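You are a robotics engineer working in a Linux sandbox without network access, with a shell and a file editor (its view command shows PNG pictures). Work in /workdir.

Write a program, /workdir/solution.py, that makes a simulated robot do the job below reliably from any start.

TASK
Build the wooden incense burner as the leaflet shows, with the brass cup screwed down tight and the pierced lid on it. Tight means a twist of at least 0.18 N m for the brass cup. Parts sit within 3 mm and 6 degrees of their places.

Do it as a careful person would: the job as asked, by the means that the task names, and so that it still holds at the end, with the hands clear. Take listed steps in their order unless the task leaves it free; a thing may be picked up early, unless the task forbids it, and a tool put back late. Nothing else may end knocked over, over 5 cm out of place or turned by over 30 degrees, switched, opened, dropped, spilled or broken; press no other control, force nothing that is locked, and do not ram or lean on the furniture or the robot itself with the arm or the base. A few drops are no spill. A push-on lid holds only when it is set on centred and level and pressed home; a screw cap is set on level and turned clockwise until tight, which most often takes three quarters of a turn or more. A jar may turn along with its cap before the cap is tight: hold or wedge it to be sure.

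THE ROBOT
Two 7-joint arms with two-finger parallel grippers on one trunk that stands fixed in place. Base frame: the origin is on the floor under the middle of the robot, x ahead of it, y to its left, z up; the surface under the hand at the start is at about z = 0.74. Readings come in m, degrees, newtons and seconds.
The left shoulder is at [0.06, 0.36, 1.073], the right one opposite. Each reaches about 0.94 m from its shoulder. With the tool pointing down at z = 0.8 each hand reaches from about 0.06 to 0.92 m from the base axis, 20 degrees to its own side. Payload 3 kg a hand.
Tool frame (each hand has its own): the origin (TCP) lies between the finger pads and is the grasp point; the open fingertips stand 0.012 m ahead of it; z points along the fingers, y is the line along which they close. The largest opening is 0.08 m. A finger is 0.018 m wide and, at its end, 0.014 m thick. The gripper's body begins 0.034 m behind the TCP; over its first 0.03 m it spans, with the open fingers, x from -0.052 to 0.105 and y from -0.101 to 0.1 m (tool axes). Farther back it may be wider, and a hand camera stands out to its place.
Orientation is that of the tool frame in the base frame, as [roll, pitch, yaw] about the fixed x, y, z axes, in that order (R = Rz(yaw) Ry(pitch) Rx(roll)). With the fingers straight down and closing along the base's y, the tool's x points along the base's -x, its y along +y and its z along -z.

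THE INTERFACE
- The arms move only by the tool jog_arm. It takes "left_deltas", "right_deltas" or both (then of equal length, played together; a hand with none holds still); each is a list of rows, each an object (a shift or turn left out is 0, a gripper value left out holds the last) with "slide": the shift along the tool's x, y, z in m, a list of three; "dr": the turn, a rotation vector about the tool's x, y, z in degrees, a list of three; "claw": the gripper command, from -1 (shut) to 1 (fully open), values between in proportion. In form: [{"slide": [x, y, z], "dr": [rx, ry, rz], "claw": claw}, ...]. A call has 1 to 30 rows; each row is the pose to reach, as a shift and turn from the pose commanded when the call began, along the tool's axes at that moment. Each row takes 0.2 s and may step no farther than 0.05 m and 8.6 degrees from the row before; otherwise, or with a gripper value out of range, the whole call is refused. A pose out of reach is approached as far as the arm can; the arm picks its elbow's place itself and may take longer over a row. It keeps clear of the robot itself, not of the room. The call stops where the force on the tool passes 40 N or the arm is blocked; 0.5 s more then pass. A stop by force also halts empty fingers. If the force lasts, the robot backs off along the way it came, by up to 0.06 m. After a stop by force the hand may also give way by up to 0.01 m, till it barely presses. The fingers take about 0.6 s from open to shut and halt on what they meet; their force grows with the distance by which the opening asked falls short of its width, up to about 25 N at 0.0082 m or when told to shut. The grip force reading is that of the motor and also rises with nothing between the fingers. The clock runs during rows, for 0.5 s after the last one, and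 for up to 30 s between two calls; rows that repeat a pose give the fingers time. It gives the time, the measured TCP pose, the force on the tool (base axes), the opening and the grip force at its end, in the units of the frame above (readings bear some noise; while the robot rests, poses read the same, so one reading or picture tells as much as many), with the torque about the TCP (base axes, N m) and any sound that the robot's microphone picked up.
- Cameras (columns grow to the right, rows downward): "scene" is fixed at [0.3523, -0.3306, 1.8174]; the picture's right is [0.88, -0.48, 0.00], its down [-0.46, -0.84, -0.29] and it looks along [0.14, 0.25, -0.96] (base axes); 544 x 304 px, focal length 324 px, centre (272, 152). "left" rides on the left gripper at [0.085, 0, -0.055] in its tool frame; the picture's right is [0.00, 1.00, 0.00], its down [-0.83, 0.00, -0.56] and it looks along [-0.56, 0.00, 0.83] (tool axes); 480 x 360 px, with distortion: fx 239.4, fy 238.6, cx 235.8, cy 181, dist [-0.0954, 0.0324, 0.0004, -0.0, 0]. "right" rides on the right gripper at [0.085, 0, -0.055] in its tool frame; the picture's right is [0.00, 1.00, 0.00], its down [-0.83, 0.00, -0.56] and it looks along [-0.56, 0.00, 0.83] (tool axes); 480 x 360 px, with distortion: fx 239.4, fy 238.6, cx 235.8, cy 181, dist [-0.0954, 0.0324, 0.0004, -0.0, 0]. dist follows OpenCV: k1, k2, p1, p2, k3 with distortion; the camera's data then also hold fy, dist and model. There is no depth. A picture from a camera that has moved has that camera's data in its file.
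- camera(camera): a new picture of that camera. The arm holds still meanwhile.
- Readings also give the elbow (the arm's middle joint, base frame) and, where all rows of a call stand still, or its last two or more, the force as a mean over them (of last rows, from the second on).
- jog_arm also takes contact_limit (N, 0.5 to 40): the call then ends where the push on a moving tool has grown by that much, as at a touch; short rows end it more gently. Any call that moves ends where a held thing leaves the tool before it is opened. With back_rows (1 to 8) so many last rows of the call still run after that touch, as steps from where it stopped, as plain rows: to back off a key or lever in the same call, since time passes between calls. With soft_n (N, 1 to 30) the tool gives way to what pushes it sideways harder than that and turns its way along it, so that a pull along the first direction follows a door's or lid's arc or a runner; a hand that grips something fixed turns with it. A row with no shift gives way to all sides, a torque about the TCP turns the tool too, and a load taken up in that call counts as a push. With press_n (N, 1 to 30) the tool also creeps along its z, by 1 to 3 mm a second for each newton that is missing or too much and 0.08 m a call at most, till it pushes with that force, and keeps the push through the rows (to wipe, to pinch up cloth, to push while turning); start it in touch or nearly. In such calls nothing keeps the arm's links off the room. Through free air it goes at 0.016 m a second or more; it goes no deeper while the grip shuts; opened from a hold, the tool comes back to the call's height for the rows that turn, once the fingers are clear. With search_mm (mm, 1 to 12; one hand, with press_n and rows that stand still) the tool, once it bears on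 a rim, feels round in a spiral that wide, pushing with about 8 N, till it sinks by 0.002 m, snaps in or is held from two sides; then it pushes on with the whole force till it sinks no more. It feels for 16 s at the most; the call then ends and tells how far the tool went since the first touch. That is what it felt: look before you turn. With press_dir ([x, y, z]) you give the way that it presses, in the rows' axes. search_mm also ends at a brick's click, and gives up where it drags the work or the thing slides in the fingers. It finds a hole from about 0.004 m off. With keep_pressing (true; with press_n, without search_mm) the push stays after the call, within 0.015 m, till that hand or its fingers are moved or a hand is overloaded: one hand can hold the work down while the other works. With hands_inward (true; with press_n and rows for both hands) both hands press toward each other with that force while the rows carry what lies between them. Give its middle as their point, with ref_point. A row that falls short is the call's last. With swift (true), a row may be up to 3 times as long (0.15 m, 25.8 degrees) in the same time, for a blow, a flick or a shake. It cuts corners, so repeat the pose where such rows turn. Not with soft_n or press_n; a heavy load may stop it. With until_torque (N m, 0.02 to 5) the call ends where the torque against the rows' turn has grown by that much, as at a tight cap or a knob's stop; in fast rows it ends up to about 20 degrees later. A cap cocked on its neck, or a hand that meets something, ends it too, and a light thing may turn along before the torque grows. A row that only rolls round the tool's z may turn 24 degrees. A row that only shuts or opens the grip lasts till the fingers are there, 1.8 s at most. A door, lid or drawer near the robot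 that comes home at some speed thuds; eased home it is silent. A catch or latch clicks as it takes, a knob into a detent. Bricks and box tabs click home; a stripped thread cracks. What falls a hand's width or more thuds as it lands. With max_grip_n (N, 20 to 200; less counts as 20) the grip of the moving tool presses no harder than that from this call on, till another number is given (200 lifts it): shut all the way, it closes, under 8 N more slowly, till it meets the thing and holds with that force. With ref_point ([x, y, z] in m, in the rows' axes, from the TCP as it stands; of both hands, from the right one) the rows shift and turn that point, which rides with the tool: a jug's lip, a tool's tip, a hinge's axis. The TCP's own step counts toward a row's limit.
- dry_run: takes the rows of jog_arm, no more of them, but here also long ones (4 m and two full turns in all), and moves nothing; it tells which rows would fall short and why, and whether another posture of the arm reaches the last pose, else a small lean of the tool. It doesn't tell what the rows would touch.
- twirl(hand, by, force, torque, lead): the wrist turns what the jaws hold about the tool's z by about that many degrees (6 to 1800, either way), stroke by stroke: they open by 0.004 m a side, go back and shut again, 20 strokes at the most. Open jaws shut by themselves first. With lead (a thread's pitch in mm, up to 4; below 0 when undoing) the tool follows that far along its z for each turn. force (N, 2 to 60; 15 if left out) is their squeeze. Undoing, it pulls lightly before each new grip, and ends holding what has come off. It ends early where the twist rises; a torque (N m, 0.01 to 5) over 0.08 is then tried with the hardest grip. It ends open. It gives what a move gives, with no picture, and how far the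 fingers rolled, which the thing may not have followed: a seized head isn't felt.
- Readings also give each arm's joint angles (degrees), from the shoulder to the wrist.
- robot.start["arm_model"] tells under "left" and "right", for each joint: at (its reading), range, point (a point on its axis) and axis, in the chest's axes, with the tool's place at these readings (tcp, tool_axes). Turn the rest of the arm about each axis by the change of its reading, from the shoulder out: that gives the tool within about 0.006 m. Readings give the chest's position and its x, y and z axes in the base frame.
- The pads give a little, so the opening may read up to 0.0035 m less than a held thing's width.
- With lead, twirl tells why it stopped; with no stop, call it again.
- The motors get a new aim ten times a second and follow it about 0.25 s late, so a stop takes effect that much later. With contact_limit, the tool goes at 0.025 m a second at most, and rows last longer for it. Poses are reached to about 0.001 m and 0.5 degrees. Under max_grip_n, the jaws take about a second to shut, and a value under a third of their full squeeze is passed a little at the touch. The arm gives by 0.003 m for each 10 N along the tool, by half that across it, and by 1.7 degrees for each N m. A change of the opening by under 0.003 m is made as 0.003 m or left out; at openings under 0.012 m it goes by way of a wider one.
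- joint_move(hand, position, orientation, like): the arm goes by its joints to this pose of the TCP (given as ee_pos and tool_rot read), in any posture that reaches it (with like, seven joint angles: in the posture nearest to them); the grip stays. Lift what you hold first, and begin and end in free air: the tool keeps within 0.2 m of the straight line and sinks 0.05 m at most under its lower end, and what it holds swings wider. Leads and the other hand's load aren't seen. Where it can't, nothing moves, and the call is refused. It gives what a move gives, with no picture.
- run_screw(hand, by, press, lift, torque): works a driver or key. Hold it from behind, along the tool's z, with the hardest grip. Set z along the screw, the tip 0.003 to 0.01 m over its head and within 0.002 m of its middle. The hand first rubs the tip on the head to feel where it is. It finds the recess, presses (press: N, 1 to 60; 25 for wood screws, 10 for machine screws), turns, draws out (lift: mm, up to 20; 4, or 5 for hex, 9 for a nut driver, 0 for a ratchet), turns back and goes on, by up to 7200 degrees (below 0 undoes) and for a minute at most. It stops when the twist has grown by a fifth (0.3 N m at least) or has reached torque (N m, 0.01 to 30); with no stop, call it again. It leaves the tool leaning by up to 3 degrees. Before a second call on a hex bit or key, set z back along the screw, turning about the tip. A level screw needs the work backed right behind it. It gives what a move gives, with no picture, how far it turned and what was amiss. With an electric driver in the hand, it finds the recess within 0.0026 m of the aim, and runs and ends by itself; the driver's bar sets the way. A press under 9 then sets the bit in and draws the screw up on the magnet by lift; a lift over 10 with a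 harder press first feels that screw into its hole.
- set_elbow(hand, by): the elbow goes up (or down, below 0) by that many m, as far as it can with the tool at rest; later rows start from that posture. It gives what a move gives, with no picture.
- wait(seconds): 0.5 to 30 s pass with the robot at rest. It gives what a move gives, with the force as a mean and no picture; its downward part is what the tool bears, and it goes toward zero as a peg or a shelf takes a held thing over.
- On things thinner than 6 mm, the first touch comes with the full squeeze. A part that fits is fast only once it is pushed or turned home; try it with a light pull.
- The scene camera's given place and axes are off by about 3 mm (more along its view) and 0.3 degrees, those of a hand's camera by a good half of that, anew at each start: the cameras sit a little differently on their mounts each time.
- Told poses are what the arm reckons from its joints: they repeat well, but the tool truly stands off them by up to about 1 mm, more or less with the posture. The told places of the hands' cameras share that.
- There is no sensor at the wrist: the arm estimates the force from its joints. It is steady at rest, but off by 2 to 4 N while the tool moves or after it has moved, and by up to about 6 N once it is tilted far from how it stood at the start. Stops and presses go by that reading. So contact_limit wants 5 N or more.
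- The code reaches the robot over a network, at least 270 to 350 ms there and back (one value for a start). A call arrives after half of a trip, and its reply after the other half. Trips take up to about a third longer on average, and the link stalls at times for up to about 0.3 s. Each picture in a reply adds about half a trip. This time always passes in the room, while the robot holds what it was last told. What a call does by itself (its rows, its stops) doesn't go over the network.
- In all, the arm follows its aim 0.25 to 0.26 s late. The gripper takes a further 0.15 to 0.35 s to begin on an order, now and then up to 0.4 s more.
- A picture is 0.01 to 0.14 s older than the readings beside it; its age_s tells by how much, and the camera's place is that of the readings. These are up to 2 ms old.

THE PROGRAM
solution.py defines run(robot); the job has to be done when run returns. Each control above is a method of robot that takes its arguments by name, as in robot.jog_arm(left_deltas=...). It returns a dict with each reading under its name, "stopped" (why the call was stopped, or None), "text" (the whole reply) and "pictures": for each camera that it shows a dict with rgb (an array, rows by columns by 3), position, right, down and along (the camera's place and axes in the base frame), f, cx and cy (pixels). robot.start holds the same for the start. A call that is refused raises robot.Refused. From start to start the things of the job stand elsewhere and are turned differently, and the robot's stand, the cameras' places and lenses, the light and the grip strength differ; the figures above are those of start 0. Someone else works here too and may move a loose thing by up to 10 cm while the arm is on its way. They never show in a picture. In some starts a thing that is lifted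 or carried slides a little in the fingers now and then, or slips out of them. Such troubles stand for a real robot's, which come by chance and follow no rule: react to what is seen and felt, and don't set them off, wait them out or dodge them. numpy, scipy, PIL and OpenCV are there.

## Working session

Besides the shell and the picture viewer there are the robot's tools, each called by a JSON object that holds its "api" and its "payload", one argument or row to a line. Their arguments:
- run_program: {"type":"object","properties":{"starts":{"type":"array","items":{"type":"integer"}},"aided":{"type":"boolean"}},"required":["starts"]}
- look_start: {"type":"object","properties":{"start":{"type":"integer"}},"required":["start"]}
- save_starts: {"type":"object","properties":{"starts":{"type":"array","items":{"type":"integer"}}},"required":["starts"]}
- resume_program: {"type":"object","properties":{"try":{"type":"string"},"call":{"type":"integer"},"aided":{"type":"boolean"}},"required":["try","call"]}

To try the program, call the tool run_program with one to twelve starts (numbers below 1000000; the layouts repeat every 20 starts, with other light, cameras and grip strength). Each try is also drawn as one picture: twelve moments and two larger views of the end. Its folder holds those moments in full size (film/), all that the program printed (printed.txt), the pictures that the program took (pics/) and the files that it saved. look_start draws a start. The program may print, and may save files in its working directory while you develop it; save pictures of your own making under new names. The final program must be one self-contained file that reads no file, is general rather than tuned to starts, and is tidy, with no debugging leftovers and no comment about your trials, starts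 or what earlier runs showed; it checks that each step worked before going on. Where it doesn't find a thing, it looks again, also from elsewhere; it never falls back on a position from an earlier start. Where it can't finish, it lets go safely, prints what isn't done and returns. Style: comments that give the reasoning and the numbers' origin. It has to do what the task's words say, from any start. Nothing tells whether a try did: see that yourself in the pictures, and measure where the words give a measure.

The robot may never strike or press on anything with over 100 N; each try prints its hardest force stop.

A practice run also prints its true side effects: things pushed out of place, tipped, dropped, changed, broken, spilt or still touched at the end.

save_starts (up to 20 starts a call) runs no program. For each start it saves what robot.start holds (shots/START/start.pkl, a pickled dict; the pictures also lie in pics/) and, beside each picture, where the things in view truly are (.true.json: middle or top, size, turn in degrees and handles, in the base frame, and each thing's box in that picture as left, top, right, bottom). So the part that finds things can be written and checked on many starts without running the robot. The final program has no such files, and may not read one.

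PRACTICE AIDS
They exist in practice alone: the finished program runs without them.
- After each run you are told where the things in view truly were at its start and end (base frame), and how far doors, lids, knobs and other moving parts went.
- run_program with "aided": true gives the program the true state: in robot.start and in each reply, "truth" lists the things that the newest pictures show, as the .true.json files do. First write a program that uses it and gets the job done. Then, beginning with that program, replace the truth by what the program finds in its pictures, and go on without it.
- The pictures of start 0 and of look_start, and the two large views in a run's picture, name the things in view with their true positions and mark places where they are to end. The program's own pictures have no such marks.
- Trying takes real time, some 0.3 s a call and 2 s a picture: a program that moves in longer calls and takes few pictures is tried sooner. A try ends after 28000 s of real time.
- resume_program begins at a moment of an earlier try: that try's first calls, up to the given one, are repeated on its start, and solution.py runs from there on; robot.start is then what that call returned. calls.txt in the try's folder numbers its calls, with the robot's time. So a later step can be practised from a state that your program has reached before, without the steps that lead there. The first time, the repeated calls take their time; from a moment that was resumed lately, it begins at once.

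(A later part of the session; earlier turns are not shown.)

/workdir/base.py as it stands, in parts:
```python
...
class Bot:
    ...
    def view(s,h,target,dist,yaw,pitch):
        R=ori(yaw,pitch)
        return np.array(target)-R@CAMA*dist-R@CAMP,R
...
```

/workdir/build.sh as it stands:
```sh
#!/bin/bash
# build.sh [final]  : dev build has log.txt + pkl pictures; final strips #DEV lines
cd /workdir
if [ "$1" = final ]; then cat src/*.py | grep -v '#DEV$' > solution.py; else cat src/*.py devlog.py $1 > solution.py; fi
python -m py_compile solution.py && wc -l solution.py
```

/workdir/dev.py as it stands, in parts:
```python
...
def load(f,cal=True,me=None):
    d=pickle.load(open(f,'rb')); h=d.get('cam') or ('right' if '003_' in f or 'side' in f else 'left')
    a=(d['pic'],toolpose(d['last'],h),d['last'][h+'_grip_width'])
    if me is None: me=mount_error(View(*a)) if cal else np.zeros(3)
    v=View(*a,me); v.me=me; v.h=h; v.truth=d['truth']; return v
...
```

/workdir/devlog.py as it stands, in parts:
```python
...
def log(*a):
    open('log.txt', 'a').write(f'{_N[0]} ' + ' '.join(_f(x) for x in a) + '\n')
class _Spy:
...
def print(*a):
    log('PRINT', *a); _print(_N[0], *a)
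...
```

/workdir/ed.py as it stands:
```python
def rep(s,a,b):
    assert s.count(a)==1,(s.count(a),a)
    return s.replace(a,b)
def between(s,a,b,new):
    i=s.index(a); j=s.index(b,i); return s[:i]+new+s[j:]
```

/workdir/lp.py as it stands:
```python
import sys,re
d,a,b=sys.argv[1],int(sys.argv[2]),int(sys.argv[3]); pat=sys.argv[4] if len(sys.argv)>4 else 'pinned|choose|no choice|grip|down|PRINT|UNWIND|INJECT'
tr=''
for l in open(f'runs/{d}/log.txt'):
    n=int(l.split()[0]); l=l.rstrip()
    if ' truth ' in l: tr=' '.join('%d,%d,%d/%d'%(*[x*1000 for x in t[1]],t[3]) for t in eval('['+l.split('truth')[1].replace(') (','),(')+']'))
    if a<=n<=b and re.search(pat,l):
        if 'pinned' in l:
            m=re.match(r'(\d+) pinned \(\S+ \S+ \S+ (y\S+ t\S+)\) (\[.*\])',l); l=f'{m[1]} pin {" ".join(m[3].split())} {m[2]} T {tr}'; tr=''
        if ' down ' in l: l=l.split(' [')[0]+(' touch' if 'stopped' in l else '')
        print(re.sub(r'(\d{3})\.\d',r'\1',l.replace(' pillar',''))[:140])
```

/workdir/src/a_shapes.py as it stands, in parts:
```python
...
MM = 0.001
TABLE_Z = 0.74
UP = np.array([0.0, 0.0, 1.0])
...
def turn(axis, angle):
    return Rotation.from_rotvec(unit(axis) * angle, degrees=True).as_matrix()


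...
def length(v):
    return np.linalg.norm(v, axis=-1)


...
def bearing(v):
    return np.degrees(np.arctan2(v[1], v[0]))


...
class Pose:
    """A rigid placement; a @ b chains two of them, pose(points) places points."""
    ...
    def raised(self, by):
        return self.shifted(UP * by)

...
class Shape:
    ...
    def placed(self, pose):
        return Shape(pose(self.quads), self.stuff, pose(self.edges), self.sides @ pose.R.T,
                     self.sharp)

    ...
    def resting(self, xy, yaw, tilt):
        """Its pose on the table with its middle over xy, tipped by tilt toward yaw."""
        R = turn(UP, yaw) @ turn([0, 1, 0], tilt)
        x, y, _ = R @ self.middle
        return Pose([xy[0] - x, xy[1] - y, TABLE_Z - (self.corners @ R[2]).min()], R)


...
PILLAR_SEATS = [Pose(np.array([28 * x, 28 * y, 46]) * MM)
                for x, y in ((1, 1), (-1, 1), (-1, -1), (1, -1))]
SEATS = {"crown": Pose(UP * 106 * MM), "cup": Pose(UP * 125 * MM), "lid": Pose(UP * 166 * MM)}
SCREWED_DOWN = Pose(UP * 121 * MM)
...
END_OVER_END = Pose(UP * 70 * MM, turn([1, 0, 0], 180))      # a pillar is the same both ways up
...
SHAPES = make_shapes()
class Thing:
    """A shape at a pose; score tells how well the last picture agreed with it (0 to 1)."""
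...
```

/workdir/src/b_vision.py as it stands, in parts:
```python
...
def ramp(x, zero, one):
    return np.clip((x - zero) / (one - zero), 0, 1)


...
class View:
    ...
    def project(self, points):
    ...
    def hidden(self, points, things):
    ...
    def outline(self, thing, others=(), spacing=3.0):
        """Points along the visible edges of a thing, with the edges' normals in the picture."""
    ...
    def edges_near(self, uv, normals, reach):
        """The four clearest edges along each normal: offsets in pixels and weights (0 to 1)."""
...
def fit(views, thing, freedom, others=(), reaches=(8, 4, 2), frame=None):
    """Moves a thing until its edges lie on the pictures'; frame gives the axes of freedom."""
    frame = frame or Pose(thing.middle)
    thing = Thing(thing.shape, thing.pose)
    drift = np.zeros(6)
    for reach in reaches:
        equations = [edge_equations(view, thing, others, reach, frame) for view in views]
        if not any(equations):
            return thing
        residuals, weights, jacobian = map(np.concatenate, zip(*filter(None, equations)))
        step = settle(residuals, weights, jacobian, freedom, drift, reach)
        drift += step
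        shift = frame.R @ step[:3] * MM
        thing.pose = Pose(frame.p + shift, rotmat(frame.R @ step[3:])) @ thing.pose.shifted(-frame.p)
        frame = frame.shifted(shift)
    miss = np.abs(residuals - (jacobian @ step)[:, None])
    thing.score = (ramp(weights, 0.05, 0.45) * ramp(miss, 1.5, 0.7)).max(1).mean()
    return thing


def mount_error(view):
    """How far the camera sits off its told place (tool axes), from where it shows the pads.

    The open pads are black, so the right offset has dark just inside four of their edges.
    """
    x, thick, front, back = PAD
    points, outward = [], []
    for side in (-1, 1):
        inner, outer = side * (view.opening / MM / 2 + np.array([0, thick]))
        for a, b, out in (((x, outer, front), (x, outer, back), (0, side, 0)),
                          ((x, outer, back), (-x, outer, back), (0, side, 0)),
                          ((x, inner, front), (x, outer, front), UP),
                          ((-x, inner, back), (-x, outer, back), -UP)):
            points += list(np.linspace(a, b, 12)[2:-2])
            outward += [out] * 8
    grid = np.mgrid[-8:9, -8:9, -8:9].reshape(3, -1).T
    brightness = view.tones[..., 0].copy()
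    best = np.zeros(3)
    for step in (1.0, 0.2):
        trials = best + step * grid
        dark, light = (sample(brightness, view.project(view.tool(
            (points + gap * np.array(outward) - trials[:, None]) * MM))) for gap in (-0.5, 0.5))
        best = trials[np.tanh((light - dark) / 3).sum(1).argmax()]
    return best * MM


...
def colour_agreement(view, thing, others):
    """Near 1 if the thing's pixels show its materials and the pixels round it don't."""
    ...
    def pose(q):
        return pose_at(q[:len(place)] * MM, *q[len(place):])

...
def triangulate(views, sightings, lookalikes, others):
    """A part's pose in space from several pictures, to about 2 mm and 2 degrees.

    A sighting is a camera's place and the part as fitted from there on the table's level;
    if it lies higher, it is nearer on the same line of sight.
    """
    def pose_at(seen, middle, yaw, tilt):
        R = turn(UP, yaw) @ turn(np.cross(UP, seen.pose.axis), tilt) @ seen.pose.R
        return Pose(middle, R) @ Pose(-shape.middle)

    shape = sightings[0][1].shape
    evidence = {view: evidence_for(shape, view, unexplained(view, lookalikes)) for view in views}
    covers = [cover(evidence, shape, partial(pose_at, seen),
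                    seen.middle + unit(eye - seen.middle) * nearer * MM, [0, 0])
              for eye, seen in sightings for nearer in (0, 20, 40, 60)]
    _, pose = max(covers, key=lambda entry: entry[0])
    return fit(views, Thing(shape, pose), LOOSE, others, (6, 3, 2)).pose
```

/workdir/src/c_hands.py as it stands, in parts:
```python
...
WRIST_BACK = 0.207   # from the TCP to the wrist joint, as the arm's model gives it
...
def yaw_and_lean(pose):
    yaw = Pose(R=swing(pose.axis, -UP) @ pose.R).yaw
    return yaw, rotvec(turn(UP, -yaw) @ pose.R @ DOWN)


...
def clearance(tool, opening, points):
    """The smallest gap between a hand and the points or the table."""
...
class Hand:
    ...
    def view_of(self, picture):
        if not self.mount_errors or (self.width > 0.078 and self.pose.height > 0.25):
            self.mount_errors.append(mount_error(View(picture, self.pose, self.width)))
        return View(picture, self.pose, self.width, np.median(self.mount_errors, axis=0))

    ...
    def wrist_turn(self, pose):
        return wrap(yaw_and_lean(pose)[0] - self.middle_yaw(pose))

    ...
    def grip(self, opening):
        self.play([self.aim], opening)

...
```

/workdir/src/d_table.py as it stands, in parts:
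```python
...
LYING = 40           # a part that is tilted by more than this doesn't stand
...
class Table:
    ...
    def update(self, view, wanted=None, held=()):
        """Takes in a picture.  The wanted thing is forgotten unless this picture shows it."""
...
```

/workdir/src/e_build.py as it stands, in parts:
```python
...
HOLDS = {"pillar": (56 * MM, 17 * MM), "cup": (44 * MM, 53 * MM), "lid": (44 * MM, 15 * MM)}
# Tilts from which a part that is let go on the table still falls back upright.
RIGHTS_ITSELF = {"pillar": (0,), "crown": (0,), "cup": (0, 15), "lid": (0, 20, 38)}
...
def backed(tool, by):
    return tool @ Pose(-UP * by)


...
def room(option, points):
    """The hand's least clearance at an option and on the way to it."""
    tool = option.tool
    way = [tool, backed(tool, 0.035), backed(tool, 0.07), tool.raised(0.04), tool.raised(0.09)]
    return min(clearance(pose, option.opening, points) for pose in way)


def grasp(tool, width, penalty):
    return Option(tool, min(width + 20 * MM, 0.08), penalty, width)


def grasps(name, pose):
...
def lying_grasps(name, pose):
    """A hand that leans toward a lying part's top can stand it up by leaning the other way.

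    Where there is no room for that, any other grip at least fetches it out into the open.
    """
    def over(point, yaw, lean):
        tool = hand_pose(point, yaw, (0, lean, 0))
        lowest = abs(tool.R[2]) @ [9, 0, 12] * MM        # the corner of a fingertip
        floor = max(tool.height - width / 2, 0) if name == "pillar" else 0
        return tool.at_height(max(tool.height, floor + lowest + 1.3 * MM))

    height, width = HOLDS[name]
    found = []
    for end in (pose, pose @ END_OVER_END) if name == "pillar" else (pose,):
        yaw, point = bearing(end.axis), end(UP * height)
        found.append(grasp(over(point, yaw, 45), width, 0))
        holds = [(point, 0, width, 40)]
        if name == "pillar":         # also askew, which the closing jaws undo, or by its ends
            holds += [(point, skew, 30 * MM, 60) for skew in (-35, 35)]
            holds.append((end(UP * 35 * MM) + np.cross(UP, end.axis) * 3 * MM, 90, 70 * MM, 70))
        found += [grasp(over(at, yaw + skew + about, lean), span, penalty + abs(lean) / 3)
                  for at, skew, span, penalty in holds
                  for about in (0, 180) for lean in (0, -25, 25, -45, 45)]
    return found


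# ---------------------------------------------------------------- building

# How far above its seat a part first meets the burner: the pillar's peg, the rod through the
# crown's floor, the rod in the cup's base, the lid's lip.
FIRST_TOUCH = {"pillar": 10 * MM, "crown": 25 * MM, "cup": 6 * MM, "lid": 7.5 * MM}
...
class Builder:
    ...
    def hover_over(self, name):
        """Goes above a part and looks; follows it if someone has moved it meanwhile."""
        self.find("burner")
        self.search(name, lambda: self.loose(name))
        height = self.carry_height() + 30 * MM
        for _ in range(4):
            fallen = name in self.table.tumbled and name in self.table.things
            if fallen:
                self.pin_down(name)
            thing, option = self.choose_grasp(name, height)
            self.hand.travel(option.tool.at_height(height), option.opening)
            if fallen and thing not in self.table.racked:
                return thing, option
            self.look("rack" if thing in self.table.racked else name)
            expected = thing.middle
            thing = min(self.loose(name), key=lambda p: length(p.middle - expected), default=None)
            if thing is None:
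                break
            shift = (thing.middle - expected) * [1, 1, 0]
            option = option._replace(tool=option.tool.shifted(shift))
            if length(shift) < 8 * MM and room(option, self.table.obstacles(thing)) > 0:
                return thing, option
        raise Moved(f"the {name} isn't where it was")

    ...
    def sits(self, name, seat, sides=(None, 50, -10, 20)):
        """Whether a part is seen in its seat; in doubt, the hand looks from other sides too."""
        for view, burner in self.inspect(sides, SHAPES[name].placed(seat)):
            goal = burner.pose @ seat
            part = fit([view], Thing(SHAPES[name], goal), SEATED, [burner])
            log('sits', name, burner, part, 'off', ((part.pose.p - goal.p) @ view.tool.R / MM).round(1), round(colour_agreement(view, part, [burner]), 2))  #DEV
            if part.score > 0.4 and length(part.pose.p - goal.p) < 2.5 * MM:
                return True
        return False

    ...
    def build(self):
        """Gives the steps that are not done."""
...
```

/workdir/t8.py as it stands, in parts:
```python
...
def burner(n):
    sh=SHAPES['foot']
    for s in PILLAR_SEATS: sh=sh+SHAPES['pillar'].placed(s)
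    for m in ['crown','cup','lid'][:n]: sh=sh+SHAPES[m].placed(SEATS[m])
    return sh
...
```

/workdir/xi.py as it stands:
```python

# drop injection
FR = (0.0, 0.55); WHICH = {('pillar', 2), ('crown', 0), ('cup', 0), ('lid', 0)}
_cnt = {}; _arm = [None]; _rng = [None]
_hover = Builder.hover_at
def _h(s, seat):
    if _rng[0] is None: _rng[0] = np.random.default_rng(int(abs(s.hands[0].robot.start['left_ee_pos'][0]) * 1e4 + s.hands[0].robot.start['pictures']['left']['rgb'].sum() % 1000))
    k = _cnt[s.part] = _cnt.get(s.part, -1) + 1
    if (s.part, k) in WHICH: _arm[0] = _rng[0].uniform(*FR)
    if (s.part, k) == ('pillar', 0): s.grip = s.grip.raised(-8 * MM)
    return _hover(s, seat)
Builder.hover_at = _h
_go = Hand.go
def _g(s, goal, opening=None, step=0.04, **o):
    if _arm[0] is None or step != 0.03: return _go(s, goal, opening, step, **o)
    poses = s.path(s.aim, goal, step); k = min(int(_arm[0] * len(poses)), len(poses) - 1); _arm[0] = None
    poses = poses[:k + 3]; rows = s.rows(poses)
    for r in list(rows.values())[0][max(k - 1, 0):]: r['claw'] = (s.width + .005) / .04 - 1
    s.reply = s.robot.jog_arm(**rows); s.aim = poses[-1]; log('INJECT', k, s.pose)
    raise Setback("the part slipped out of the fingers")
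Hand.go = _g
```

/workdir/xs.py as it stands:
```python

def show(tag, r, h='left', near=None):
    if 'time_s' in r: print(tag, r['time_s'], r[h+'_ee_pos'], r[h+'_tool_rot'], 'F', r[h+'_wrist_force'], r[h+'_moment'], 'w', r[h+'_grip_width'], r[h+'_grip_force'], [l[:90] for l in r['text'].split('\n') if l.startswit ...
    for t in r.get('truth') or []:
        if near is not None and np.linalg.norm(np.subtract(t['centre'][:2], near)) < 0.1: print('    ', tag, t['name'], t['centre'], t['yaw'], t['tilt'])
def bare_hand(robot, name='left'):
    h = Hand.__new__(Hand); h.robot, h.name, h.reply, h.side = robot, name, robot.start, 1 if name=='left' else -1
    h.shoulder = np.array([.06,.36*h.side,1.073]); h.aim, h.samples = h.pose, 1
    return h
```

```bash
cd /workdir && export OMP_NUM_THREADS=1 OPENBLAS_NUM_THREADS=1; cat > e1.py <<'EOF'
from ed import *
f='src/b_vision.py'; s=open(f).read()
s=between(s,'    miss = np.abs(residuals - (jacobian','def mount_error','''    thing.score = edge_score(residuals - (jacobian @ step)[:, None], weights)
    return thing


def edge_score(offsets, weights):
    """The share of a model's points that have a clear edge within about a pixel."""
    return (ramp(weights, 0.05, 0.45) * ramp(abs(offsets), 1.5, 0.7)).max(1).mean()


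def shows_through(view, thing, screen):
    """The score of those edges of a thing which the screen would hide, if it were there."""
    points, normals = view.outline(thing, spacing=2.0)
    behind = view.hidden(points, [screen])
    if behind.sum() < 8:
        return 0.0
    return edge_score(*view.edges_near(view.project(points[behind]), normals[behind], 2))


''')
s=rep(s,'LOOSE, others, (6, 3, 2))','LOOSE, others, (10, 5, 2))')
open(f,'w').write(s)
f='src/e_build.py'; s=open(f).read()
s=rep(s,'round(colour_agreement(view, part, [burner]), 2))','round(shows_through(view, burner, part), 2))')
s=rep(s,'''            if part.score > 0.4 and length(part.pose.p - goal.p) < 2.5 * MM:''','''            # The lid's outline also fits the open cup, but then the cup's inside shows through.
            least = max(0.4, shows_through(view, burner, part) + 0.15)
            if part.score > least and length(part.pose.p - goal.p) < 2.5 * MM:''')
s=between(s,'        holds = [(point, 0, width, 40)]','# ---------------------------------------------------------------- building','''        holds = [(point, 0, width, 40)]
        # Askew, the part is wider until the closing jaws have turned it.
        holds += [(point, skew, width + 13 * MM, 40 + abs(skew) / 2) for skew in SKEWS[name]]
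        if name == "pillar":                         # or by its ends
            holds.append((end(UP * 35 * MM) + np.cross(UP, end.axis) * 3 * MM, 90, 70 * MM, 70))
        found += [grasp(over(at, yaw + skew + about, lean), span, penalty + abs(lean) / 3)
                  for at, skew, span, penalty in holds
                  for about in (0, 180) for lean in (0, -25, 25, -45, 45)]
    # The part's own body, such as the lid's rim, may be in the palm's way.
    body = pose(SHAPES[name].dots)
    return [option for option in found if room(option, body) > 0]


''')
s=rep(s,'# Tilts from which a part that is let go','''# How far askew the jaws may close on a lying part.
SKEWS = {"pillar": (-35, 35), "cup": (-20, 20), "lid": (-50, -30, 30, 50)}
# Tilts from which a part that is let go''')
s=rep(s,'''            fallen = name in self.table.tumbled and name in self.table.things
''','''            known = self.table.things.get(name)
            fallen = known and (name == "pillar" or known.pose.tilt > LYING)
''')
open(f,'w').write(s)
EOF
python e1.py; python t24.py 'runs/03[67]_*'; cat > t26.py <<'EOF'
from t8 import *
import collections
rng=np.random.default_rng(0)
def bare(name):
    h=Hand.__new__(Hand); h.side=1 if name=='left' else -1; h.shoulder=np.array([.06,.36*h.side,1.073]); return h
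H=[bare('left'),bare('right')]; B=burner(2)
for name,tilt in(('lid',117),('cup',71),('cup',90),('crown',75)):
    sh=SHAPES[name]; p=sh.resting([.5,0],0,tilt); g=grasps(name,p); print(name,tilt,len(g),[(round(yaw_and_lean(o.tool)[0]),round(yaw_and_lean(o.tool)[1][1])) for o in g][:24])
    res=collections.defaultdict(list); t=time.time()
    for k in range(90):
        b=Pose([rng.uniform(.4,.66),rng.uniform(-.15,.1),.74],turn(UP,rng.uniform(0,90))); pts=b(B.dots); r=(.11,.15,.2)[k%3]+.03*(name=='crown')
        p=sh.resting((b.p+turn(UP,rng.uniform(20,160))[0]*r)[:2],rng.uniform(0,360),tilt)
        res[r].append(any(any(abs(h.wrist_turn(o.tool))<135 and length(backed(o.tool,WRIST_BACK).p-h.shoulder)<.76 for h in H) and room(o,pts)>0 for o in grasps(name,p)))
    print({round(r,2):round(float(np.mean(v)),2) for r,v in res.items()},round((time.time()-t)/90,2))
EOF
python t26.py
```

```text
109 360 [ 0.5 -0.9  2.9] 90 89.8
109 304 [ 3.2 -1.3 -1.7] 89 89.0
110 216 [ 0.3 -0.7  3. ] 90 86.8
110 334 [ 0.2 -0.8  3. ] 0 0.4
112 68 [ 0.7 -0.4 -6.2] 90 87.4
112 224 [ 0.6 -0.5 -3.5] 90 96.5
57 [ 0.35 -0.65  0.94 -0.68] [0.73 0.65 1.57 1.27] [3.2  1.95 6.16 6.53]
lid 117 4 [(0, 45), (0, 25), (0, 45), (-180, -25)]
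{0.11: 0.4, 0.15: 0.43, 0.2: 0.7} 0.05
cup 71 24 [(0, 45), (0, 0), (0, -25), (0, 25), (0, 45), (-180, 0), (-180, -25), (-180, 25), (-20, 0), (-20, -25), (-20, 25), (-20, 45), (-200, 0), (-200, -25), (-200, 25), (-200, 45), (20, 0), (20, -25), (20, 25), (20, 45), (-160, 0), (-160, -25), (-160, 25), (-160, 45)]
{0.11: 0.8, 0.15: 0.93, 0.2: 1.0} 0.05
cup 90 22 [(0, 45), (0, 0), (0, -25), (0, 25), (0, 45), (-180, 0), (-180, -25), (-180, 25), (-20, 0), (-20, -25), (-20, 25), (-20, 45), (-200, 0), (-200, -25), (-200, 25), (20, 0), (20, -25), (20, 25), (20, 45), (-160, 0), (-160, -25), (-160, 25)]
{0.11: 0.67, 0.15: 0.93, 0.2: 1.0} 0.05
crown 75 8 [(-17, 76), (17, 76), (90, 0), (90, 0), (-163, -76), (-197, -76), (-90, 0), (-90, 0)]
{0.14: 0.53, 0.18: 0.8, 0.23: 0.73} 0.02
```

```bash
cd /workdir && export OMP_NUM_THREADS=1 OPENBLAS_NUM_THREADS=1; cat > e1.py <<'EOF'
from ed import *
f='src/e_build.py'; s=open(f).read()
s=between(s,'# How far askew the jaws','# Tilts from which','''# More holds on a part that lies: where along it, how far askew, and the most that it is wide
# there (mm, degrees, mm).
LYING_HOLDS = {"pillar": [(56, 0, 17), (56, -35, 30), (56, 35, 30), (35, 90, 70)],
               "cup": [(44, 0, 53), (40, -20, 66), (40, 20, 66)],
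               "lid": [(44, 0, 15), (11, 0, 55), (14, -30, 60), (14, 30, 60), (20, -60, 60),
                       (20, 60, 60)]}
''')
s=between(s,'''    height, width = HOLDS[name]
    found = []''','# ---------------------------------------------------------------- building','''    height, width = HOLDS[name]
    found = []
    for end in (pose, pose @ END_OVER_END) if name == "pillar" else (pose,):
        yaw = bearing(end.axis)
        found.append(grasp(over(end(UP * height), yaw, 45), width, 0))
        found += [grasp(over(end(UP * along * MM), yaw + skew + about, lean), span * MM,
                        40 + abs(skew) / 2 + abs(lean) / 3)
                  for along, skew, span in LYING_HOLDS[name]
                  for about in (0, 180) for lean in (0, -25, 25, -45, 45)]
    # The part's own body, such as the lid's rim, may be in the palm's way.
    body = pose(SHAPES[name].dots)
    return [option for option in found if clearance(option.tool, option.opening, body) > MM]


''')
open(f,'w').write(s)
EOF
python e1.py; sed -i 's/,\[(round(yaw_and_lean(o.tool)\[0\]).*\[:24\])/)/' t26.py; python t26.py; cat > xr.py <<'EOF'

def resumed(robot, later, xy, yaw, tumbled):
    robot.jog_arm(left_deltas=[{'claw': 1}], right_deltas=[{'claw': 1}])
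    robot.start = dict(robot.wait(seconds=0.5)); robot.start['pictures'] = {h: robot.camera(camera=h)['pictures'][h] for h in ('left', 'right')}
    robot.start['arm_model'] = {'left': {'point': [[.06, .36, 0]]}, 'right': {'point': [[.06, -.36, 0]]}}
    b = Builder(_Spy(robot)); sh = sum(map(SHAPES['pillar'].placed, PILLAR_SEATS), SHAPES['foot'])
    if 'crown' not in later: sh = sh + SHAPES['crown'].placed(SEATS['crown'])
    if 'screwing' not in later: sh = sh + SHAPES['cup'].placed(SCREWED_DOWN)
    b.table.shapes['burner'] = sh; b.table.things['burner'] = b.table.last_seen['burner'] = Thing(sh, Pose([*xy, TABLE_Z], turn(UP, yaw)), 0.8)
    b.holes, b.later, b.table.tumbled = [], later, set(tumbled); b.table.sought = {'burner', 'rack', *later}
    for h in b.hands: b.table.update(h.view_of(robot.start['pictures'][h.name]))
    b.survey = lambda: None
    return b
def only(name, *idx):
    global lying_grasps
    full, orig, picks = LYING_HOLDS[name], lying_grasps, [0]
    pick = Builder.pick
    def p(s, n):
        r = pick(s, n); picks[0] += 1; return r
    def g(n, pose):
        LYING_HOLDS[name] = full if picks[0] else [full[i] for i in idx]
        return orig(n, pose)[0 if picks[0] else 1:]
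    lying_grasps = g; Builder.pick = p
EOF
cat > xb.sh <<'EOF'
#!/bin/bash
cd /workdir; echo "$1" > /tmp/p.py; ./build.sh "xs.py xr.py /tmp/p.py" >/dev/null
EOF
./xb.sh "
def run(robot):
    only('lid', 4, 5); print(resumed(robot, ['lid'], (.458, .076), 1.5, ['lid']).build())"
```

```text
lid 117 44
{0.11: 0.97, 0.15: 1.0, 0.2: 1.0} 0.03
cup 71 24
{0.11: 0.93, 0.15: 0.97, 0.2: 1.0} 0.02
cup 90 20
{0.11: 0.7, 0.15: 0.93, 0.2: 1.0} 0.03
crown 75 8
{0.14: 0.53, 0.18: 0.8, 0.23: 0.73} 0.02
```

{"api": "resume_program", "payload": {
  "try": "038_start117",
  "call": 325,
  "aided": true
}}

```text
start 117: the program ran to its end; ended at 621 s after 54 calls; force stops 0; side effects: none; picture: runs/039_start117/film.png
truly, at the start (base frame, m): burner foot middle [0.461, 0.072, 0.806], turned 98.0 degrees; brass pillar middle [0.477, 0.343, 0.791], turned -113.0 degrees; brass pillar middle [0.459, 0.301, 0.791], turned -113.0 degrees; brass pillar middle [0.441, 0.258, 0.791], turned -113.0 degrees; brass pillar middle [0.424, 0.216, 0.791], turned -113.0 degrees; burner crown middle [0.379, -0.212, 0.77], turned 172.0 degrees; pierced lid middle [0.516, -0.378, 0.766], turned 14.0 degrees; brass cup middle [0.532, -0.173, 0.766], turned -162.0 degrees; leaflet middle [0.708, 0.073, 0.873], turned -94.0 degrees; pillar rack middle [0.45, 0.28, 0.753], turned -113.0 degrees
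truly, at the end (base frame, m): burner foot middle [0.458, 0.076, 0.806], turned 92.0 degrees; brass pillar middle [0.43, 0.103, 0.821], turned 168.0 degrees; brass pillar middle [0.485, 0.105, 0.821], turned -119.0 degrees; burner crown middle [0.458, 0.076, 0.876], turned -89.0 degrees; pierced lid middle [0.458, 0.075, 0.932], turned -132.0 degrees; brass cup middle [0.458, 0.076, 0.887], turned -163.0 degrees; pillar rack middle [0.45, 0.28, 0.753], turned -113.0 degrees
17 Setback: the part slipped out of the fingers.
50 []
```

```bash
cd /workdir && python lp.py 039_start117 0 60 'pinned|choose|grip|down|PRINT|sits|truth'; ./xb.sh "
def run(robot):
    only('lid', 2, 3); print(resumed(robot, ['lid'], (.458, .076), 1.5, ['lid']).build())"
```

```text
2 truth ('lid', [0.48, -0.077, 0.756], -31.0, 117)
4 truth ('lid', [0.48, -0.077, 0.756], -31.0, 117)
6 truth ('lid', [0.48, -0.077, 0.756], -31.0, 117)
6 pin [480 -77.8 756] y37.0 t116 T 480,-77,756/117
7 choose right 64.0 18 (475 -81.5 759 y-263 t0.0) 7
14 grip lid 0.0433 (8.8 15.3 -8.9 y59.7 t63.6)
16 choose right -3.0 14 (430 -140 759 y-270 t0.2) 45
17 PRINT Setback: the part slipped out of the fingers.
20 truth ('lid', [0.239, 0.007, 0.766], -140, 0)
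22 choose left -19.9 27 (238 7.1 782 y-80.9 t0.0) 54
24 truth ('lid', [0.239, 0.007, 0.766], -140, 0)
30 grip lid 0.0141 (0.3 -0.0 43.6 y-75.0 t0.1)
32 choose left -19.6 14 (457 75.8 948 y-66.1 t0.2) 6
34 truth ('lid', [0.459, 0.077, 0.965], -131, 0)
49 sits lid (456 75.5 739 y1.2 t0.1)s0.83 (457 74.1 906 y1.0 t0.2)s0.84 off [-1.2 -0.2 -0.6] 0.17
50 PRINT []
```

{"api": "resume_program", "payload": {
  "try": "038_start117",
  "call": 325,
  "aided": true
}}

```text
start 117: the program ran to its end; ended at 671 s after 75 calls; force stops 0; side effects: none; picture: runs/040_start117/film.png
truly, at the start (base frame, m): burner foot middle [0.461, 0.072, 0.806], turned 98.0 degrees; brass pillar middle [0.477, 0.343, 0.791], turned -113.0 degrees; brass pillar middle [0.459, 0.301, 0.791], turned -113.0 degrees; brass pillar middle [0.441, 0.258, 0.791], turned -113.0 degrees; brass pillar middle [0.424, 0.216, 0.791], turned -113.0 degrees; burner crown middle [0.379, -0.212, 0.77], turned 172.0 degrees; pierced lid middle [0.516, -0.378, 0.766], turned 14.0 degrees; brass cup middle [0.532, -0.173, 0.766], turned -162.0 degrees; leaflet middle [0.708, 0.073, 0.873], turned -94.0 degrees; pillar rack middle [0.45, 0.28, 0.753], turned -113.0 degrees
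truly, at the end (base frame, m): burner foot middle [0.458, 0.076, 0.806], turned 92.0 degrees; brass pillar middle [0.43, 0.103, 0.821], turned 168.0 degrees; brass pillar middle [0.485, 0.105, 0.821], turned -119.0 degrees; burner crown middle [0.458, 0.077, 0.876], turned -89.0 degrees; brass cup middle [0.458, 0.076, 0.887], turned -163.0 degrees; pillar rack middle [0.45, 0.28, 0.753], turned -113.0 degrees
71 []
```

```bash
cd /workdir && python lp.py 040_start117 0 90 'pinned|choose|grip|down|PRINT|sits'; ./xb.sh "
def run(robot):
    only('lid', 1); print(resumed(robot, ['lid'], (.458, .076), 1.5, ['lid']).build())"
```

```text
6 pin [480 -77.8 756] y36.2 t116 T 480,-77,756/117
7 choose right 45.1 -12 (470 -84.7 762 y67.0 t0.0) 7
14 grip lid 0.047 (11.1 6.6 -6.4 y30.9 t63.8)
16 choose right -6.6 -16 (430 -140 762 y60.0 t0.1) 56
19 down (430 -139 762 y60.0 t0.0) touch
30 pin [ 443 -138 755] y31.0 t116 T 444,-138,756/117
31 choose right 1.5 -44 (457 -130 756 y30.8 t135) 29
38 grip lid 0.0141 (36.3 -0.1 19.2 y0.4 t108)
40 choose right -23.6 -17 (470 -100 788 y60.0 t146) 103
43 down (469 -99.3 791 y60.1 t146) touch
49 choose right -19.9 -21 (458 -131 784 y53.4 t0.0) 54
57 grip lid 0.0139 (0.0 -0.4 43.8 y-255 t0.4)
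59 choose right -19.9 -24 (457 76.6 948 y69.0 t0.2) 6
70 sits lid (458 76.0 739 y1.5 t0.2)s0.81 (459 77.2 906 y1.6 t0.3)s0.87 off [-0.7 -0.4 -0.3] 0.19
71 PRINT []
```

{"api": "resume_program", "payload": {
  "try": "038_start117",
  "call": 325,
  "aided": true
}}

```text
start 117: the program ran to its end; ended at 671 s after 75 calls; force stops 0; side effects: none; picture: runs/041_start117/film.png
truly, at the start (base frame, m): burner foot middle [0.461, 0.072, 0.806], turned 98.0 degrees; brass pillar middle [0.477, 0.343, 0.791], turned -113.0 degrees; brass pillar middle [0.459, 0.301, 0.791], turned -113.0 degrees; brass pillar middle [0.441, 0.258, 0.791], turned -113.0 degrees; brass pillar middle [0.424, 0.216, 0.791], turned -113.0 degrees; burner crown middle [0.379, -0.212, 0.77], turned 172.0 degrees; pierced lid middle [0.516, -0.378, 0.766], turned 14.0 degrees; brass cup middle [0.532, -0.173, 0.766], turned -162.0 degrees; leaflet middle [0.708, 0.073, 0.873], turned -94.0 degrees; pillar rack middle [0.45, 0.28, 0.753], turned -113.0 degrees
truly, at the end (base frame, m): burner foot middle [0.458, 0.076, 0.806], turned 92.0 degrees; brass pillar middle [0.43, 0.103, 0.821], turned 167.0 degrees; brass pillar middle [0.485, 0.105, 0.821], turned -119.0 degrees; burner crown middle [0.458, 0.076, 0.876], turned -89.0 degrees; brass cup middle [0.458, 0.076, 0.887], turned -163.0 degrees; pillar rack middle [0.45, 0.28, 0.753], turned -113.0 degrees
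71 []
```

```bash
cd /workdir && python lp.py 041_start117 0 90 'pinned|choose|grip|down|PRINT|sits'
```

```text
6 pin [480 -77.8 755] y35.3 t116 T 480,-77,756/117
7 choose right 32.2 -42 (469 -86.4 763 y37.2 t0.0) 2
14 grip lid 0.0525 (10.2 -0.1 -4.8 y1.6 t63.6)
16 choose right -8.3 -9 (470 -180 763 y60.0 t0.3) 64
19 down (470 -180 764 y59.9 t0.4) touch
30 pin [ 479 -168 755] y61.4 t117 T 479,-168,756/117
31 choose right 1.2 -8 (486 -155 756 y62.6 t135) 28
38 grip lid 0.0139 (35.9 -0.1 18.4 y-0.9 t107)
40 choose right -23.2 -17 (470 -100 787 y60.0 t145) 103
43 down (470 -99.7 791 y60.1 t145) touch
49 choose right -19.8 -20 (457 -136 784 y53.9 t0.0) 54
57 grip lid 0.0139 (0.1 -0.3 43.9 y74.9 t0.4)
59 choose right -19.9 -23 (458 76.8 949 y69.2 t0.3) 6
70 sits lid (458 75.7 739 y1.4 t0.2)s0.80 (458 77.1 906 y1.4 t0.3)s0.85 off [-0.9 -0.2 -0.5] 0.17
71 PRINT []
```

```bash
cd /workdir && ls runs/041_start117/film | tail -4; python -c "
import cv2,glob
im=cv2.imread('runs/041_start117/film.png'); print(im.shape); h=im.shape[0]; im=im[int(h*.58):]; cv2.imwrite('v/a.png',cv2.resize(im,None,fx=.7,fy=.7,interpolation=cv2.INTER_AREA))"
```

```text
08_647s.png
09_647s.png
10_671s.png
11_671s.png
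(1000, 1280, 3)
```

View /workdir/v/a.png

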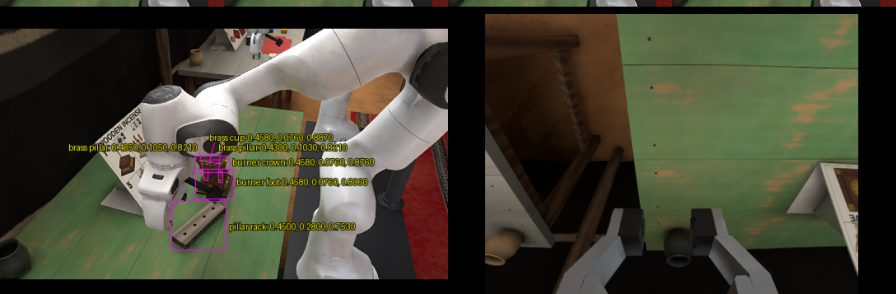

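```bash
cd /workdir && python - <<'EOF'
import pickle,glob,re
for d in('040','041'): print([t['centre'] for t in pickle.load(open(f'runs/{d}_start117/070r.pkl','rb'))['truth'] if 'lid' in t['name']])
for f in sorted(glob.glob('runs/0*/log.txt')):
    if f[5:8] in('039',): continue
    g=None
    for l in open(f):
        m=re.match(r'(\d+) grip (\w+)',l)
        if m: g=(int(m[1]),m[2])
        if g and ('left the tool' in l or ('has slid' in l and f[5:8] not in ('029','030','031','032','033','034'))): print(f[5:-8],g[1],'+%d'%(int(l.split()[0])-g[0]),(re.findall(r'row \d+',l) or ['slid'])[0],end='; ')
EOF
cat > e1.py <<'EOF'
from ed import *
f='src/e_build.py'; s=open(f).read()
s=between(s,'# More holds on a part','# Tilts from which','''# More holds on a part that lies: where along it (mm), how far askew to either side, the most
# that it is wide there (mm), and how unwelcome the hold is because it is less sure.
LYING_HOLDS = {"pillar": [(56, 0, 17, 40), (56, 35, 30, 60), (35, 90, 70, 70)],
               "cup": [(44, 0, 53, 40), (40, 20, 66, 60)],
               "lid": [(44, 0, 15, 40), (11, 0, 55, 40), (14, 30, 60, 60), (20, 60, 60, 140)]}
''')
s=rep(s,'''                        40 + abs(skew) / 2 + abs(lean) / 3)
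                  for along, skew, span in LYING_HOLDS[name]
''','''                        penalty + abs(lean) / 3)
                  for along, angle, span, penalty in LYING_HOLDS[name] for skew in {-angle, angle}
''')
open(f,'w').write(s)
s=open('xi.py').read(); s=s.replace("FR = (0.0, 0.55); WHICH = {('pillar', 2), ('crown', 0), ('cup', 0), ('lid', 0)}","FR = (0.2, 0.75); WHICH = {('crown', 0), ('cup', 0), ('lid', 0), ('cup', 1), ('lid', 1)}").replace("    if (s.part, k) == ('pillar', 0): s.grip = s.grip.raised(-8 * MM)\n","")
open('xi.py','w').write(s)
EOF
python e1.py; ./build.sh xi.py
```

```text
[[0.459, 0.077, 0.932]]
[[0.458, 0.077, 0.932]]
018_start42 pillar +1 row 9; 018_start44 pillar +1 row 8; 028_start60 lid +1 row 11; 028_start68 pillar +26 row 6; 028_start70 crown +3 row 3; 028_start74 crown +1 row 10; 035_start103 pillar +3 row 8; 035_start107 pillar +1 row 9; 037_start112 pillar +1 row 10; 038_start116 pillar +4 slid; 038_start116 crown +3 row 10; 038_start117 lid +3 row 14; 038_start118 pillar +4 slid; 038_start118 pillar +4 slid; 038_start128 lid +1 row 13; 1795 solution.py
```

{"api": "run_program", "payload": {
  "starts": [105,112,118,104,110,117],
  "aided": true
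}}

```text
start 105: the program ran to its end; ended at 1148 s after 625 calls; force stops 0; side effects: burner crown was dropped, not set down; burner cup was dropped, not set down; burner lid was dropped, not set down; picture: runs/042_start105/film.png
truly, at the start (base frame, m): burner foot middle [0.52, 0.033, 0.806], turned 152.0 degrees; brass pillar middle [0.66, 0.332, 0.791], turned -94.0 degrees; brass pillar middle [0.656, 0.286, 0.791], turned -94.0 degrees; brass pillar middle [0.653, 0.24, 0.791], turned -94.0 degrees; brass pillar middle [0.65, 0.194, 0.791], turned -94.0 degrees; burner crown middle [0.636, -0.223, 0.77], turned 86.0 degrees; pierced lid middle [0.66, -0.098, 0.766], turned 96.0 degrees; brass cup middle [0.649, 0.042, 0.766], turned 94.0 degrees; pillar rack middle [0.655, 0.263, 0.753], turned -94.0 degrees; leaflet middle [0.837, 0.129, 0.873], turned -97.0 degrees
truly, at the end (base frame, m): burner foot middle [0.522, 0.033, 0.806], turned 136.0 degrees; burner crown middle [0.523, 0.033, 0.876], turned 136.0 degrees; pierced lid middle [0.523, 0.033, 0.932], turned 21.0 degrees; brass cup middle [0.522, 0.033, 0.887], turned -11.0 degrees; pillar rack middle [0.655, 0.263, 0.753], turned -94.0 degrees
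110 Setback: the part slipped out of the fingers.
158 Setback: the part slipped out of the fingers.
224 Setback: the part slipped out of the fingers.
442 Setback: the part slipped out of the fingers.
523 Setback: the part slipped out of the fingers.
625 The incense burner is built.

start 112: the program ran to its end; ended at 887 s after 452 calls; force stops 0; side effects: none; picture: runs/042_start112/film.png
truly, at the start (base frame, m): burner foot middle [0.531, 0.079, 0.806], turned 76.0 degrees; brass pillar middle [0.629, 0.347, 0.791], turned -64.0 degrees; brass pillar middle [0.649, 0.305, 0.791], turned -64.0 degrees; brass pillar middle [0.669, 0.264, 0.791], turned -64.0 degrees; brass pillar middle [0.69, 0.223, 0.791], turned -64.0 degrees; burner crown middle [0.53, -0.191, 0.77], turned 127.0 degrees; pierced lid middle [0.659, -0.163, 0.766], turned 169.0 degrees; brass cup middle [0.565, -0.043, 0.766], turned -89.0 degrees; pillar rack middle [0.659, 0.285, 0.753], turned -64.0 degrees; leaflet middle [0.86, 0.151, 0.873], turned -87.0 degrees
truly, at the end (base frame, m): burner foot middle [0.531, 0.079, 0.806], turned 76.0 degrees; brass pillar middle [0.511, 0.113, 0.821], turned 106.0 degrees; brass pillar middle [0.497, 0.059, 0.821], turned -178.0 degrees; brass pillar middle [0.565, 0.1, 0.821], turned -88.0 degrees; brass pillar middle [0.552, 0.045, 0.821], turned -18.0 degrees; burner crown middle [0.513, -0.082, 0.791], turned 120.0 degrees; pierced lid middle [0.659, -0.163, 0.766], turned 169.0 degrees; brass cup middle [0.569, -0.041, 0.766], turned -86.0 degrees; pillar rack middle [0.659, 0.285, 0.753], turned -64.0 degrees
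14 Setback: the part slipped out of the fingers.
27 Setback: the pillar isn't where it seemed to be.
106 Setback: the part slipped out of the fingers.
124 Setback: the pillar isn't where it was.
146 Setback: the part slipped out of the fingers.
202 Setback: the part slipped out of the fingers.
233 Setback: the crown is nowhere to be seen.
260 Setback: the crown is nowhere to be seen.
287 Setback: the crown is nowhere to be seen.
314 Setback: the crown is nowhere to be seen.
341 Setback: the crown is nowhere to be seen.
368 Setback: the crown is nowhere to be seen.
395 Setback: the crown is nowhere to be seen.
422 Setback: the crown is nowhere to be seen.
449 Setback: the crown is nowhere to be seen.
452 Not done: crown, cup, screwing, lid.

start 118: the program ran to its end; ended at 671 s after 345 calls; force stops 0; side effects: none; picture: runs/042_start118/film.png
truly, at the start (base frame, m): burner foot middle [0.406, 0.093, 0.806], turned -2.0 degrees; brass pillar middle [0.436, 0.354, 0.791], turned -78.0 degrees; brass pillar middle [0.446, 0.309, 0.791], turned -78.0 degrees; brass pillar middle [0.456, 0.264, 0.791], turned -78.0 degrees; brass pillar middle [0.465, 0.219, 0.791], turned -78.0 degrees; burner crown middle [0.341, -0.087, 0.77], turned -161.0 degrees; pierced lid middle [0.545, -0.252, 0.766], turned -105.0 degrees; brass cup middle [0.595, -0.003, 0.766], turned 48.0 degrees; pillar rack middle [0.451, 0.286, 0.753], turned -78.0 degrees; leaflet middle [0.81, 0.075, 0.873], turned -91.0 degrees
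truly, at the end (base frame, m): burner foot middle [0.406, 0.093, 0.806], turned -2.0 degrees; brass pillar middle [0.379, 0.122, 0.821], turned -76.0 degrees; brass pillar middle [0.377, 0.066, 0.821], turned -74.0 degrees; brass pillar middle [0.435, 0.12, 0.821], turned -125.0 degrees; brass pillar middle [0.433, 0.064, 0.821], turned -121.0 degrees; burner crown middle [0.481, -0.005, 0.776], turned 135.0 degrees; pierced lid middle [0.545, -0.252, 0.766], turned -105.0 degrees; brass cup middle [0.596, -0.003, 0.766], turned 47.0 degrees; pillar rack middle [0.451, 0.286, 0.753], turned -78.0 degrees
60 Setback: the part slipped out of the fingers.
136 Setback: the part slipped out of the fingers.
164 Setback: the crown isn't where it was.
174 Setback: the crown isn't where it was.
180 Setback: the crown isn't where it was.
207 Setback: the crown is nowhere to be seen.
234 Setback: the crown is nowhere to be seen.
261 Setback: the crown is nowhere to be seen.
288 Setback: the crown is nowhere to be seen.
315 Setback: the crown is nowhere to be seen.
342 Setback: the crown is nowhere to be seen.
345 Not done: crown, cup, screwing, lid.

start 104: the program ran to its end; ended at 647 s after 309 calls; force stops 0; side effects: burner cup was dropped, not set down; burner crown was dropped, not set down; picture: runs/042_start104/film.png
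truly, at the start (base frame, m): burner foot middle [0.627, 0.072, 0.806], turned 21.0 degrees; brass pillar middle [0.531, 0.34, 0.791], turned -82.0 degrees; brass pillar middle [0.538, 0.294, 0.791], turned -82.0 degrees; brass pillar middle [0.545, 0.249, 0.791], turned -82.0 degrees; brass pillar middle [0.552, 0.203, 0.791], turned -82.0 degrees; burner crown middle [0.649, -0.152, 0.77], turned 97.0 degrees; pierced lid middle [0.402, -0.091, 0.766], turned 109.0 degrees; brass cup middle [0.654, -0.32, 0.766], turned -40.0 degrees; pillar rack middle [0.542, 0.271, 0.753], turned -82.0 degrees; leaflet middle [0.899, 0.028, 0.873], turned -87.0 degrees
truly, at the end (base frame, m): burner foot middle [0.628, 0.072, 0.806], turned 21.0 degrees; burner crown middle [0.628, 0.072, 0.877], turned 111.0 degrees; pierced lid middle [0.402, -0.091, 0.766], turned 109.0 degrees; brass cup middle [0.666, -0.232, 0.766], turned 55.0 degrees; pillar rack middle [0.542, 0.271, 0.753], turned -82.0 degrees
108 Setback: the part slipped out of the fingers.
157 Setback: the part slipped out of the fingers.
177 Setback: the cup isn't where it seemed to be.
195 Setback: the cup isn't where it seemed to be.
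209 Setback: the cup isn't where it seemed to be.
223 Setback: the cup isn't where it seemed to be.
237 Setback: the cup isn't where it seemed to be.
255 Setback: the cup isn't where it seemed to be.
277 Setback: the cup isn't where it seemed to be.
291 Setback: the cup isn't where it seemed to be.
305 Setback: the cup isn't where it seemed to be.
309 Not done: cup, screwing, lid.

start 110: the program ran to its end; ended at 978 s after 568 calls; force stops 0; side effects: burner cup was dropped, not set down; burner crown was dropped, not set down; burner lid was dropped, not set down; picture: runs/042_start110/film.png
truly, at the start (base frame, m): burner foot middle [0.519, -0.16, 0.806], turned -48.0 degrees; brass pillar middle [0.594, 0.19, 0.791], turned -82.0 degrees; brass pillar middle [0.6, 0.144, 0.791], turned -82.0 degrees; brass pillar middle [0.606, 0.099, 0.791], turned -82.0 degrees; brass pillar middle [0.613, 0.053, 0.791], turned -82.0 degrees; burner crown middle [0.452, 0.139, 0.77], turned 57.0 degrees; pierced lid middle [0.778, -0.317, 0.766], turned 156.0 degrees; brass cup middle [0.4, -0.318, 0.766], turned -20.0 degrees; pillar rack middle [0.603, 0.121, 0.753], turned -82.0 degrees; leaflet middle [0.836, -0.022, 0.873], turned -84.0 degrees
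truly, at the end (base frame, m): burner foot middle [0.512, -0.155, 0.806], turned -52.0 degrees; brass pillar middle [0.517, -0.115, 0.821], turned -127.0 degrees; brass pillar middle [0.473, -0.15, 0.821], turned 136.0 degrees; brass pillar middle [0.507, -0.193, 0.821], turned -131.0 degrees; brass pillar middle [0.551, -0.159, 0.821], turned -109.0 degrees; burner crown middle [0.512, -0.154, 0.876], turned 128.0 degrees; brass cup middle [0.512, -0.155, 0.887], turned -54.0 degrees
103 Setback: the right hand didn't get through (stopped in row 7 (right hand): the force on the tool changed by as much as was asked; the commanded pose now lies on the row's line, as far along as the tool got).
118 Setback: the part slipped out of the fingers.
162 Setback: the part slipped out of the fingers.
206 Setback: the part slipped out of the fingers.
246 Setback: the right hand didn't get through (stopped in row 1 (right hand): the arm was blocked (forearm on something outside); the commanded pose is now the measured one).
484 Setback: the part slipped out of the fingers.
498 Setback: the lid has turned.
537 Setback: the part slipped out of the fingers.
568 The incense burner is built.

start 117: the program ran to its end; ended at 727 s after 357 calls; force stops 0; side effects: burner cup was dropped, not set down; burner crown was dropped, not set down; picture: runs/042_start117/film.png
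truly, at the start (base frame, m): burner foot middle [0.461, 0.072, 0.806], turned 98.0 degrees; brass pillar middle [0.477, 0.343, 0.791], turned -113.0 degrees; brass pillar middle [0.459, 0.301, 0.791], turned -113.0 degrees; brass pillar middle [0.441, 0.258, 0.791], turned -113.0 degrees; brass pillar middle [0.424, 0.216, 0.791], turned -113.0 degrees; burner crown middle [0.379, -0.212, 0.77], turned 172.0 degrees; pierced lid middle [0.516, -0.378, 0.766], turned 14.0 degrees; brass cup middle [0.532, -0.173, 0.766], turned -162.0 degrees; leaflet middle [0.708, 0.073, 0.873], turned -94.0 degrees; pillar rack middle [0.45, 0.28, 0.753], turned -113.0 degrees
truly, at the end (base frame, m): burner foot middle [0.461, 0.072, 0.806], turned 98.0 degrees; brass pillar middle [0.43, 0.096, 0.821], turned 169.0 degrees; brass pillar middle [0.436, 0.041, 0.821], turned 125.0 degrees; brass pillar middle [0.485, 0.104, 0.821], turned -115.0 degrees; brass pillar middle [0.492, 0.048, 0.821], turned -115.0 degrees; burner crown middle [0.461, 0.072, 0.877], turned -172.0 degrees; pierced lid middle [0.516, -0.378, 0.766], turned 14.0 degrees; brass cup middle [0.394, -0.01, 0.772], turned -55.0 degrees; pillar rack middle [0.45, 0.28, 0.753], turned -113.0 degrees
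110 Setback: the part slipped out of the fingers.
159 Setback: the part slipped out of the fingers.
188 Setback: the cup isn't where it seemed to be.
212 Setback: the cup is nowhere to be seen.
227 Setback: the cup isn't where it was.
252 Setback: the cup is nowhere to be seen.
276 Setback: the cup is nowhere to be seen.
300 Setback: the cup is nowhere to be seen.
308 Setback: the cup isn't where it seemed to be.
338 Setback: the cup isn't where it seemed to be.
353 Setback: the cup isn't where it was.
357 Not done: cup, screwing, lid.
```

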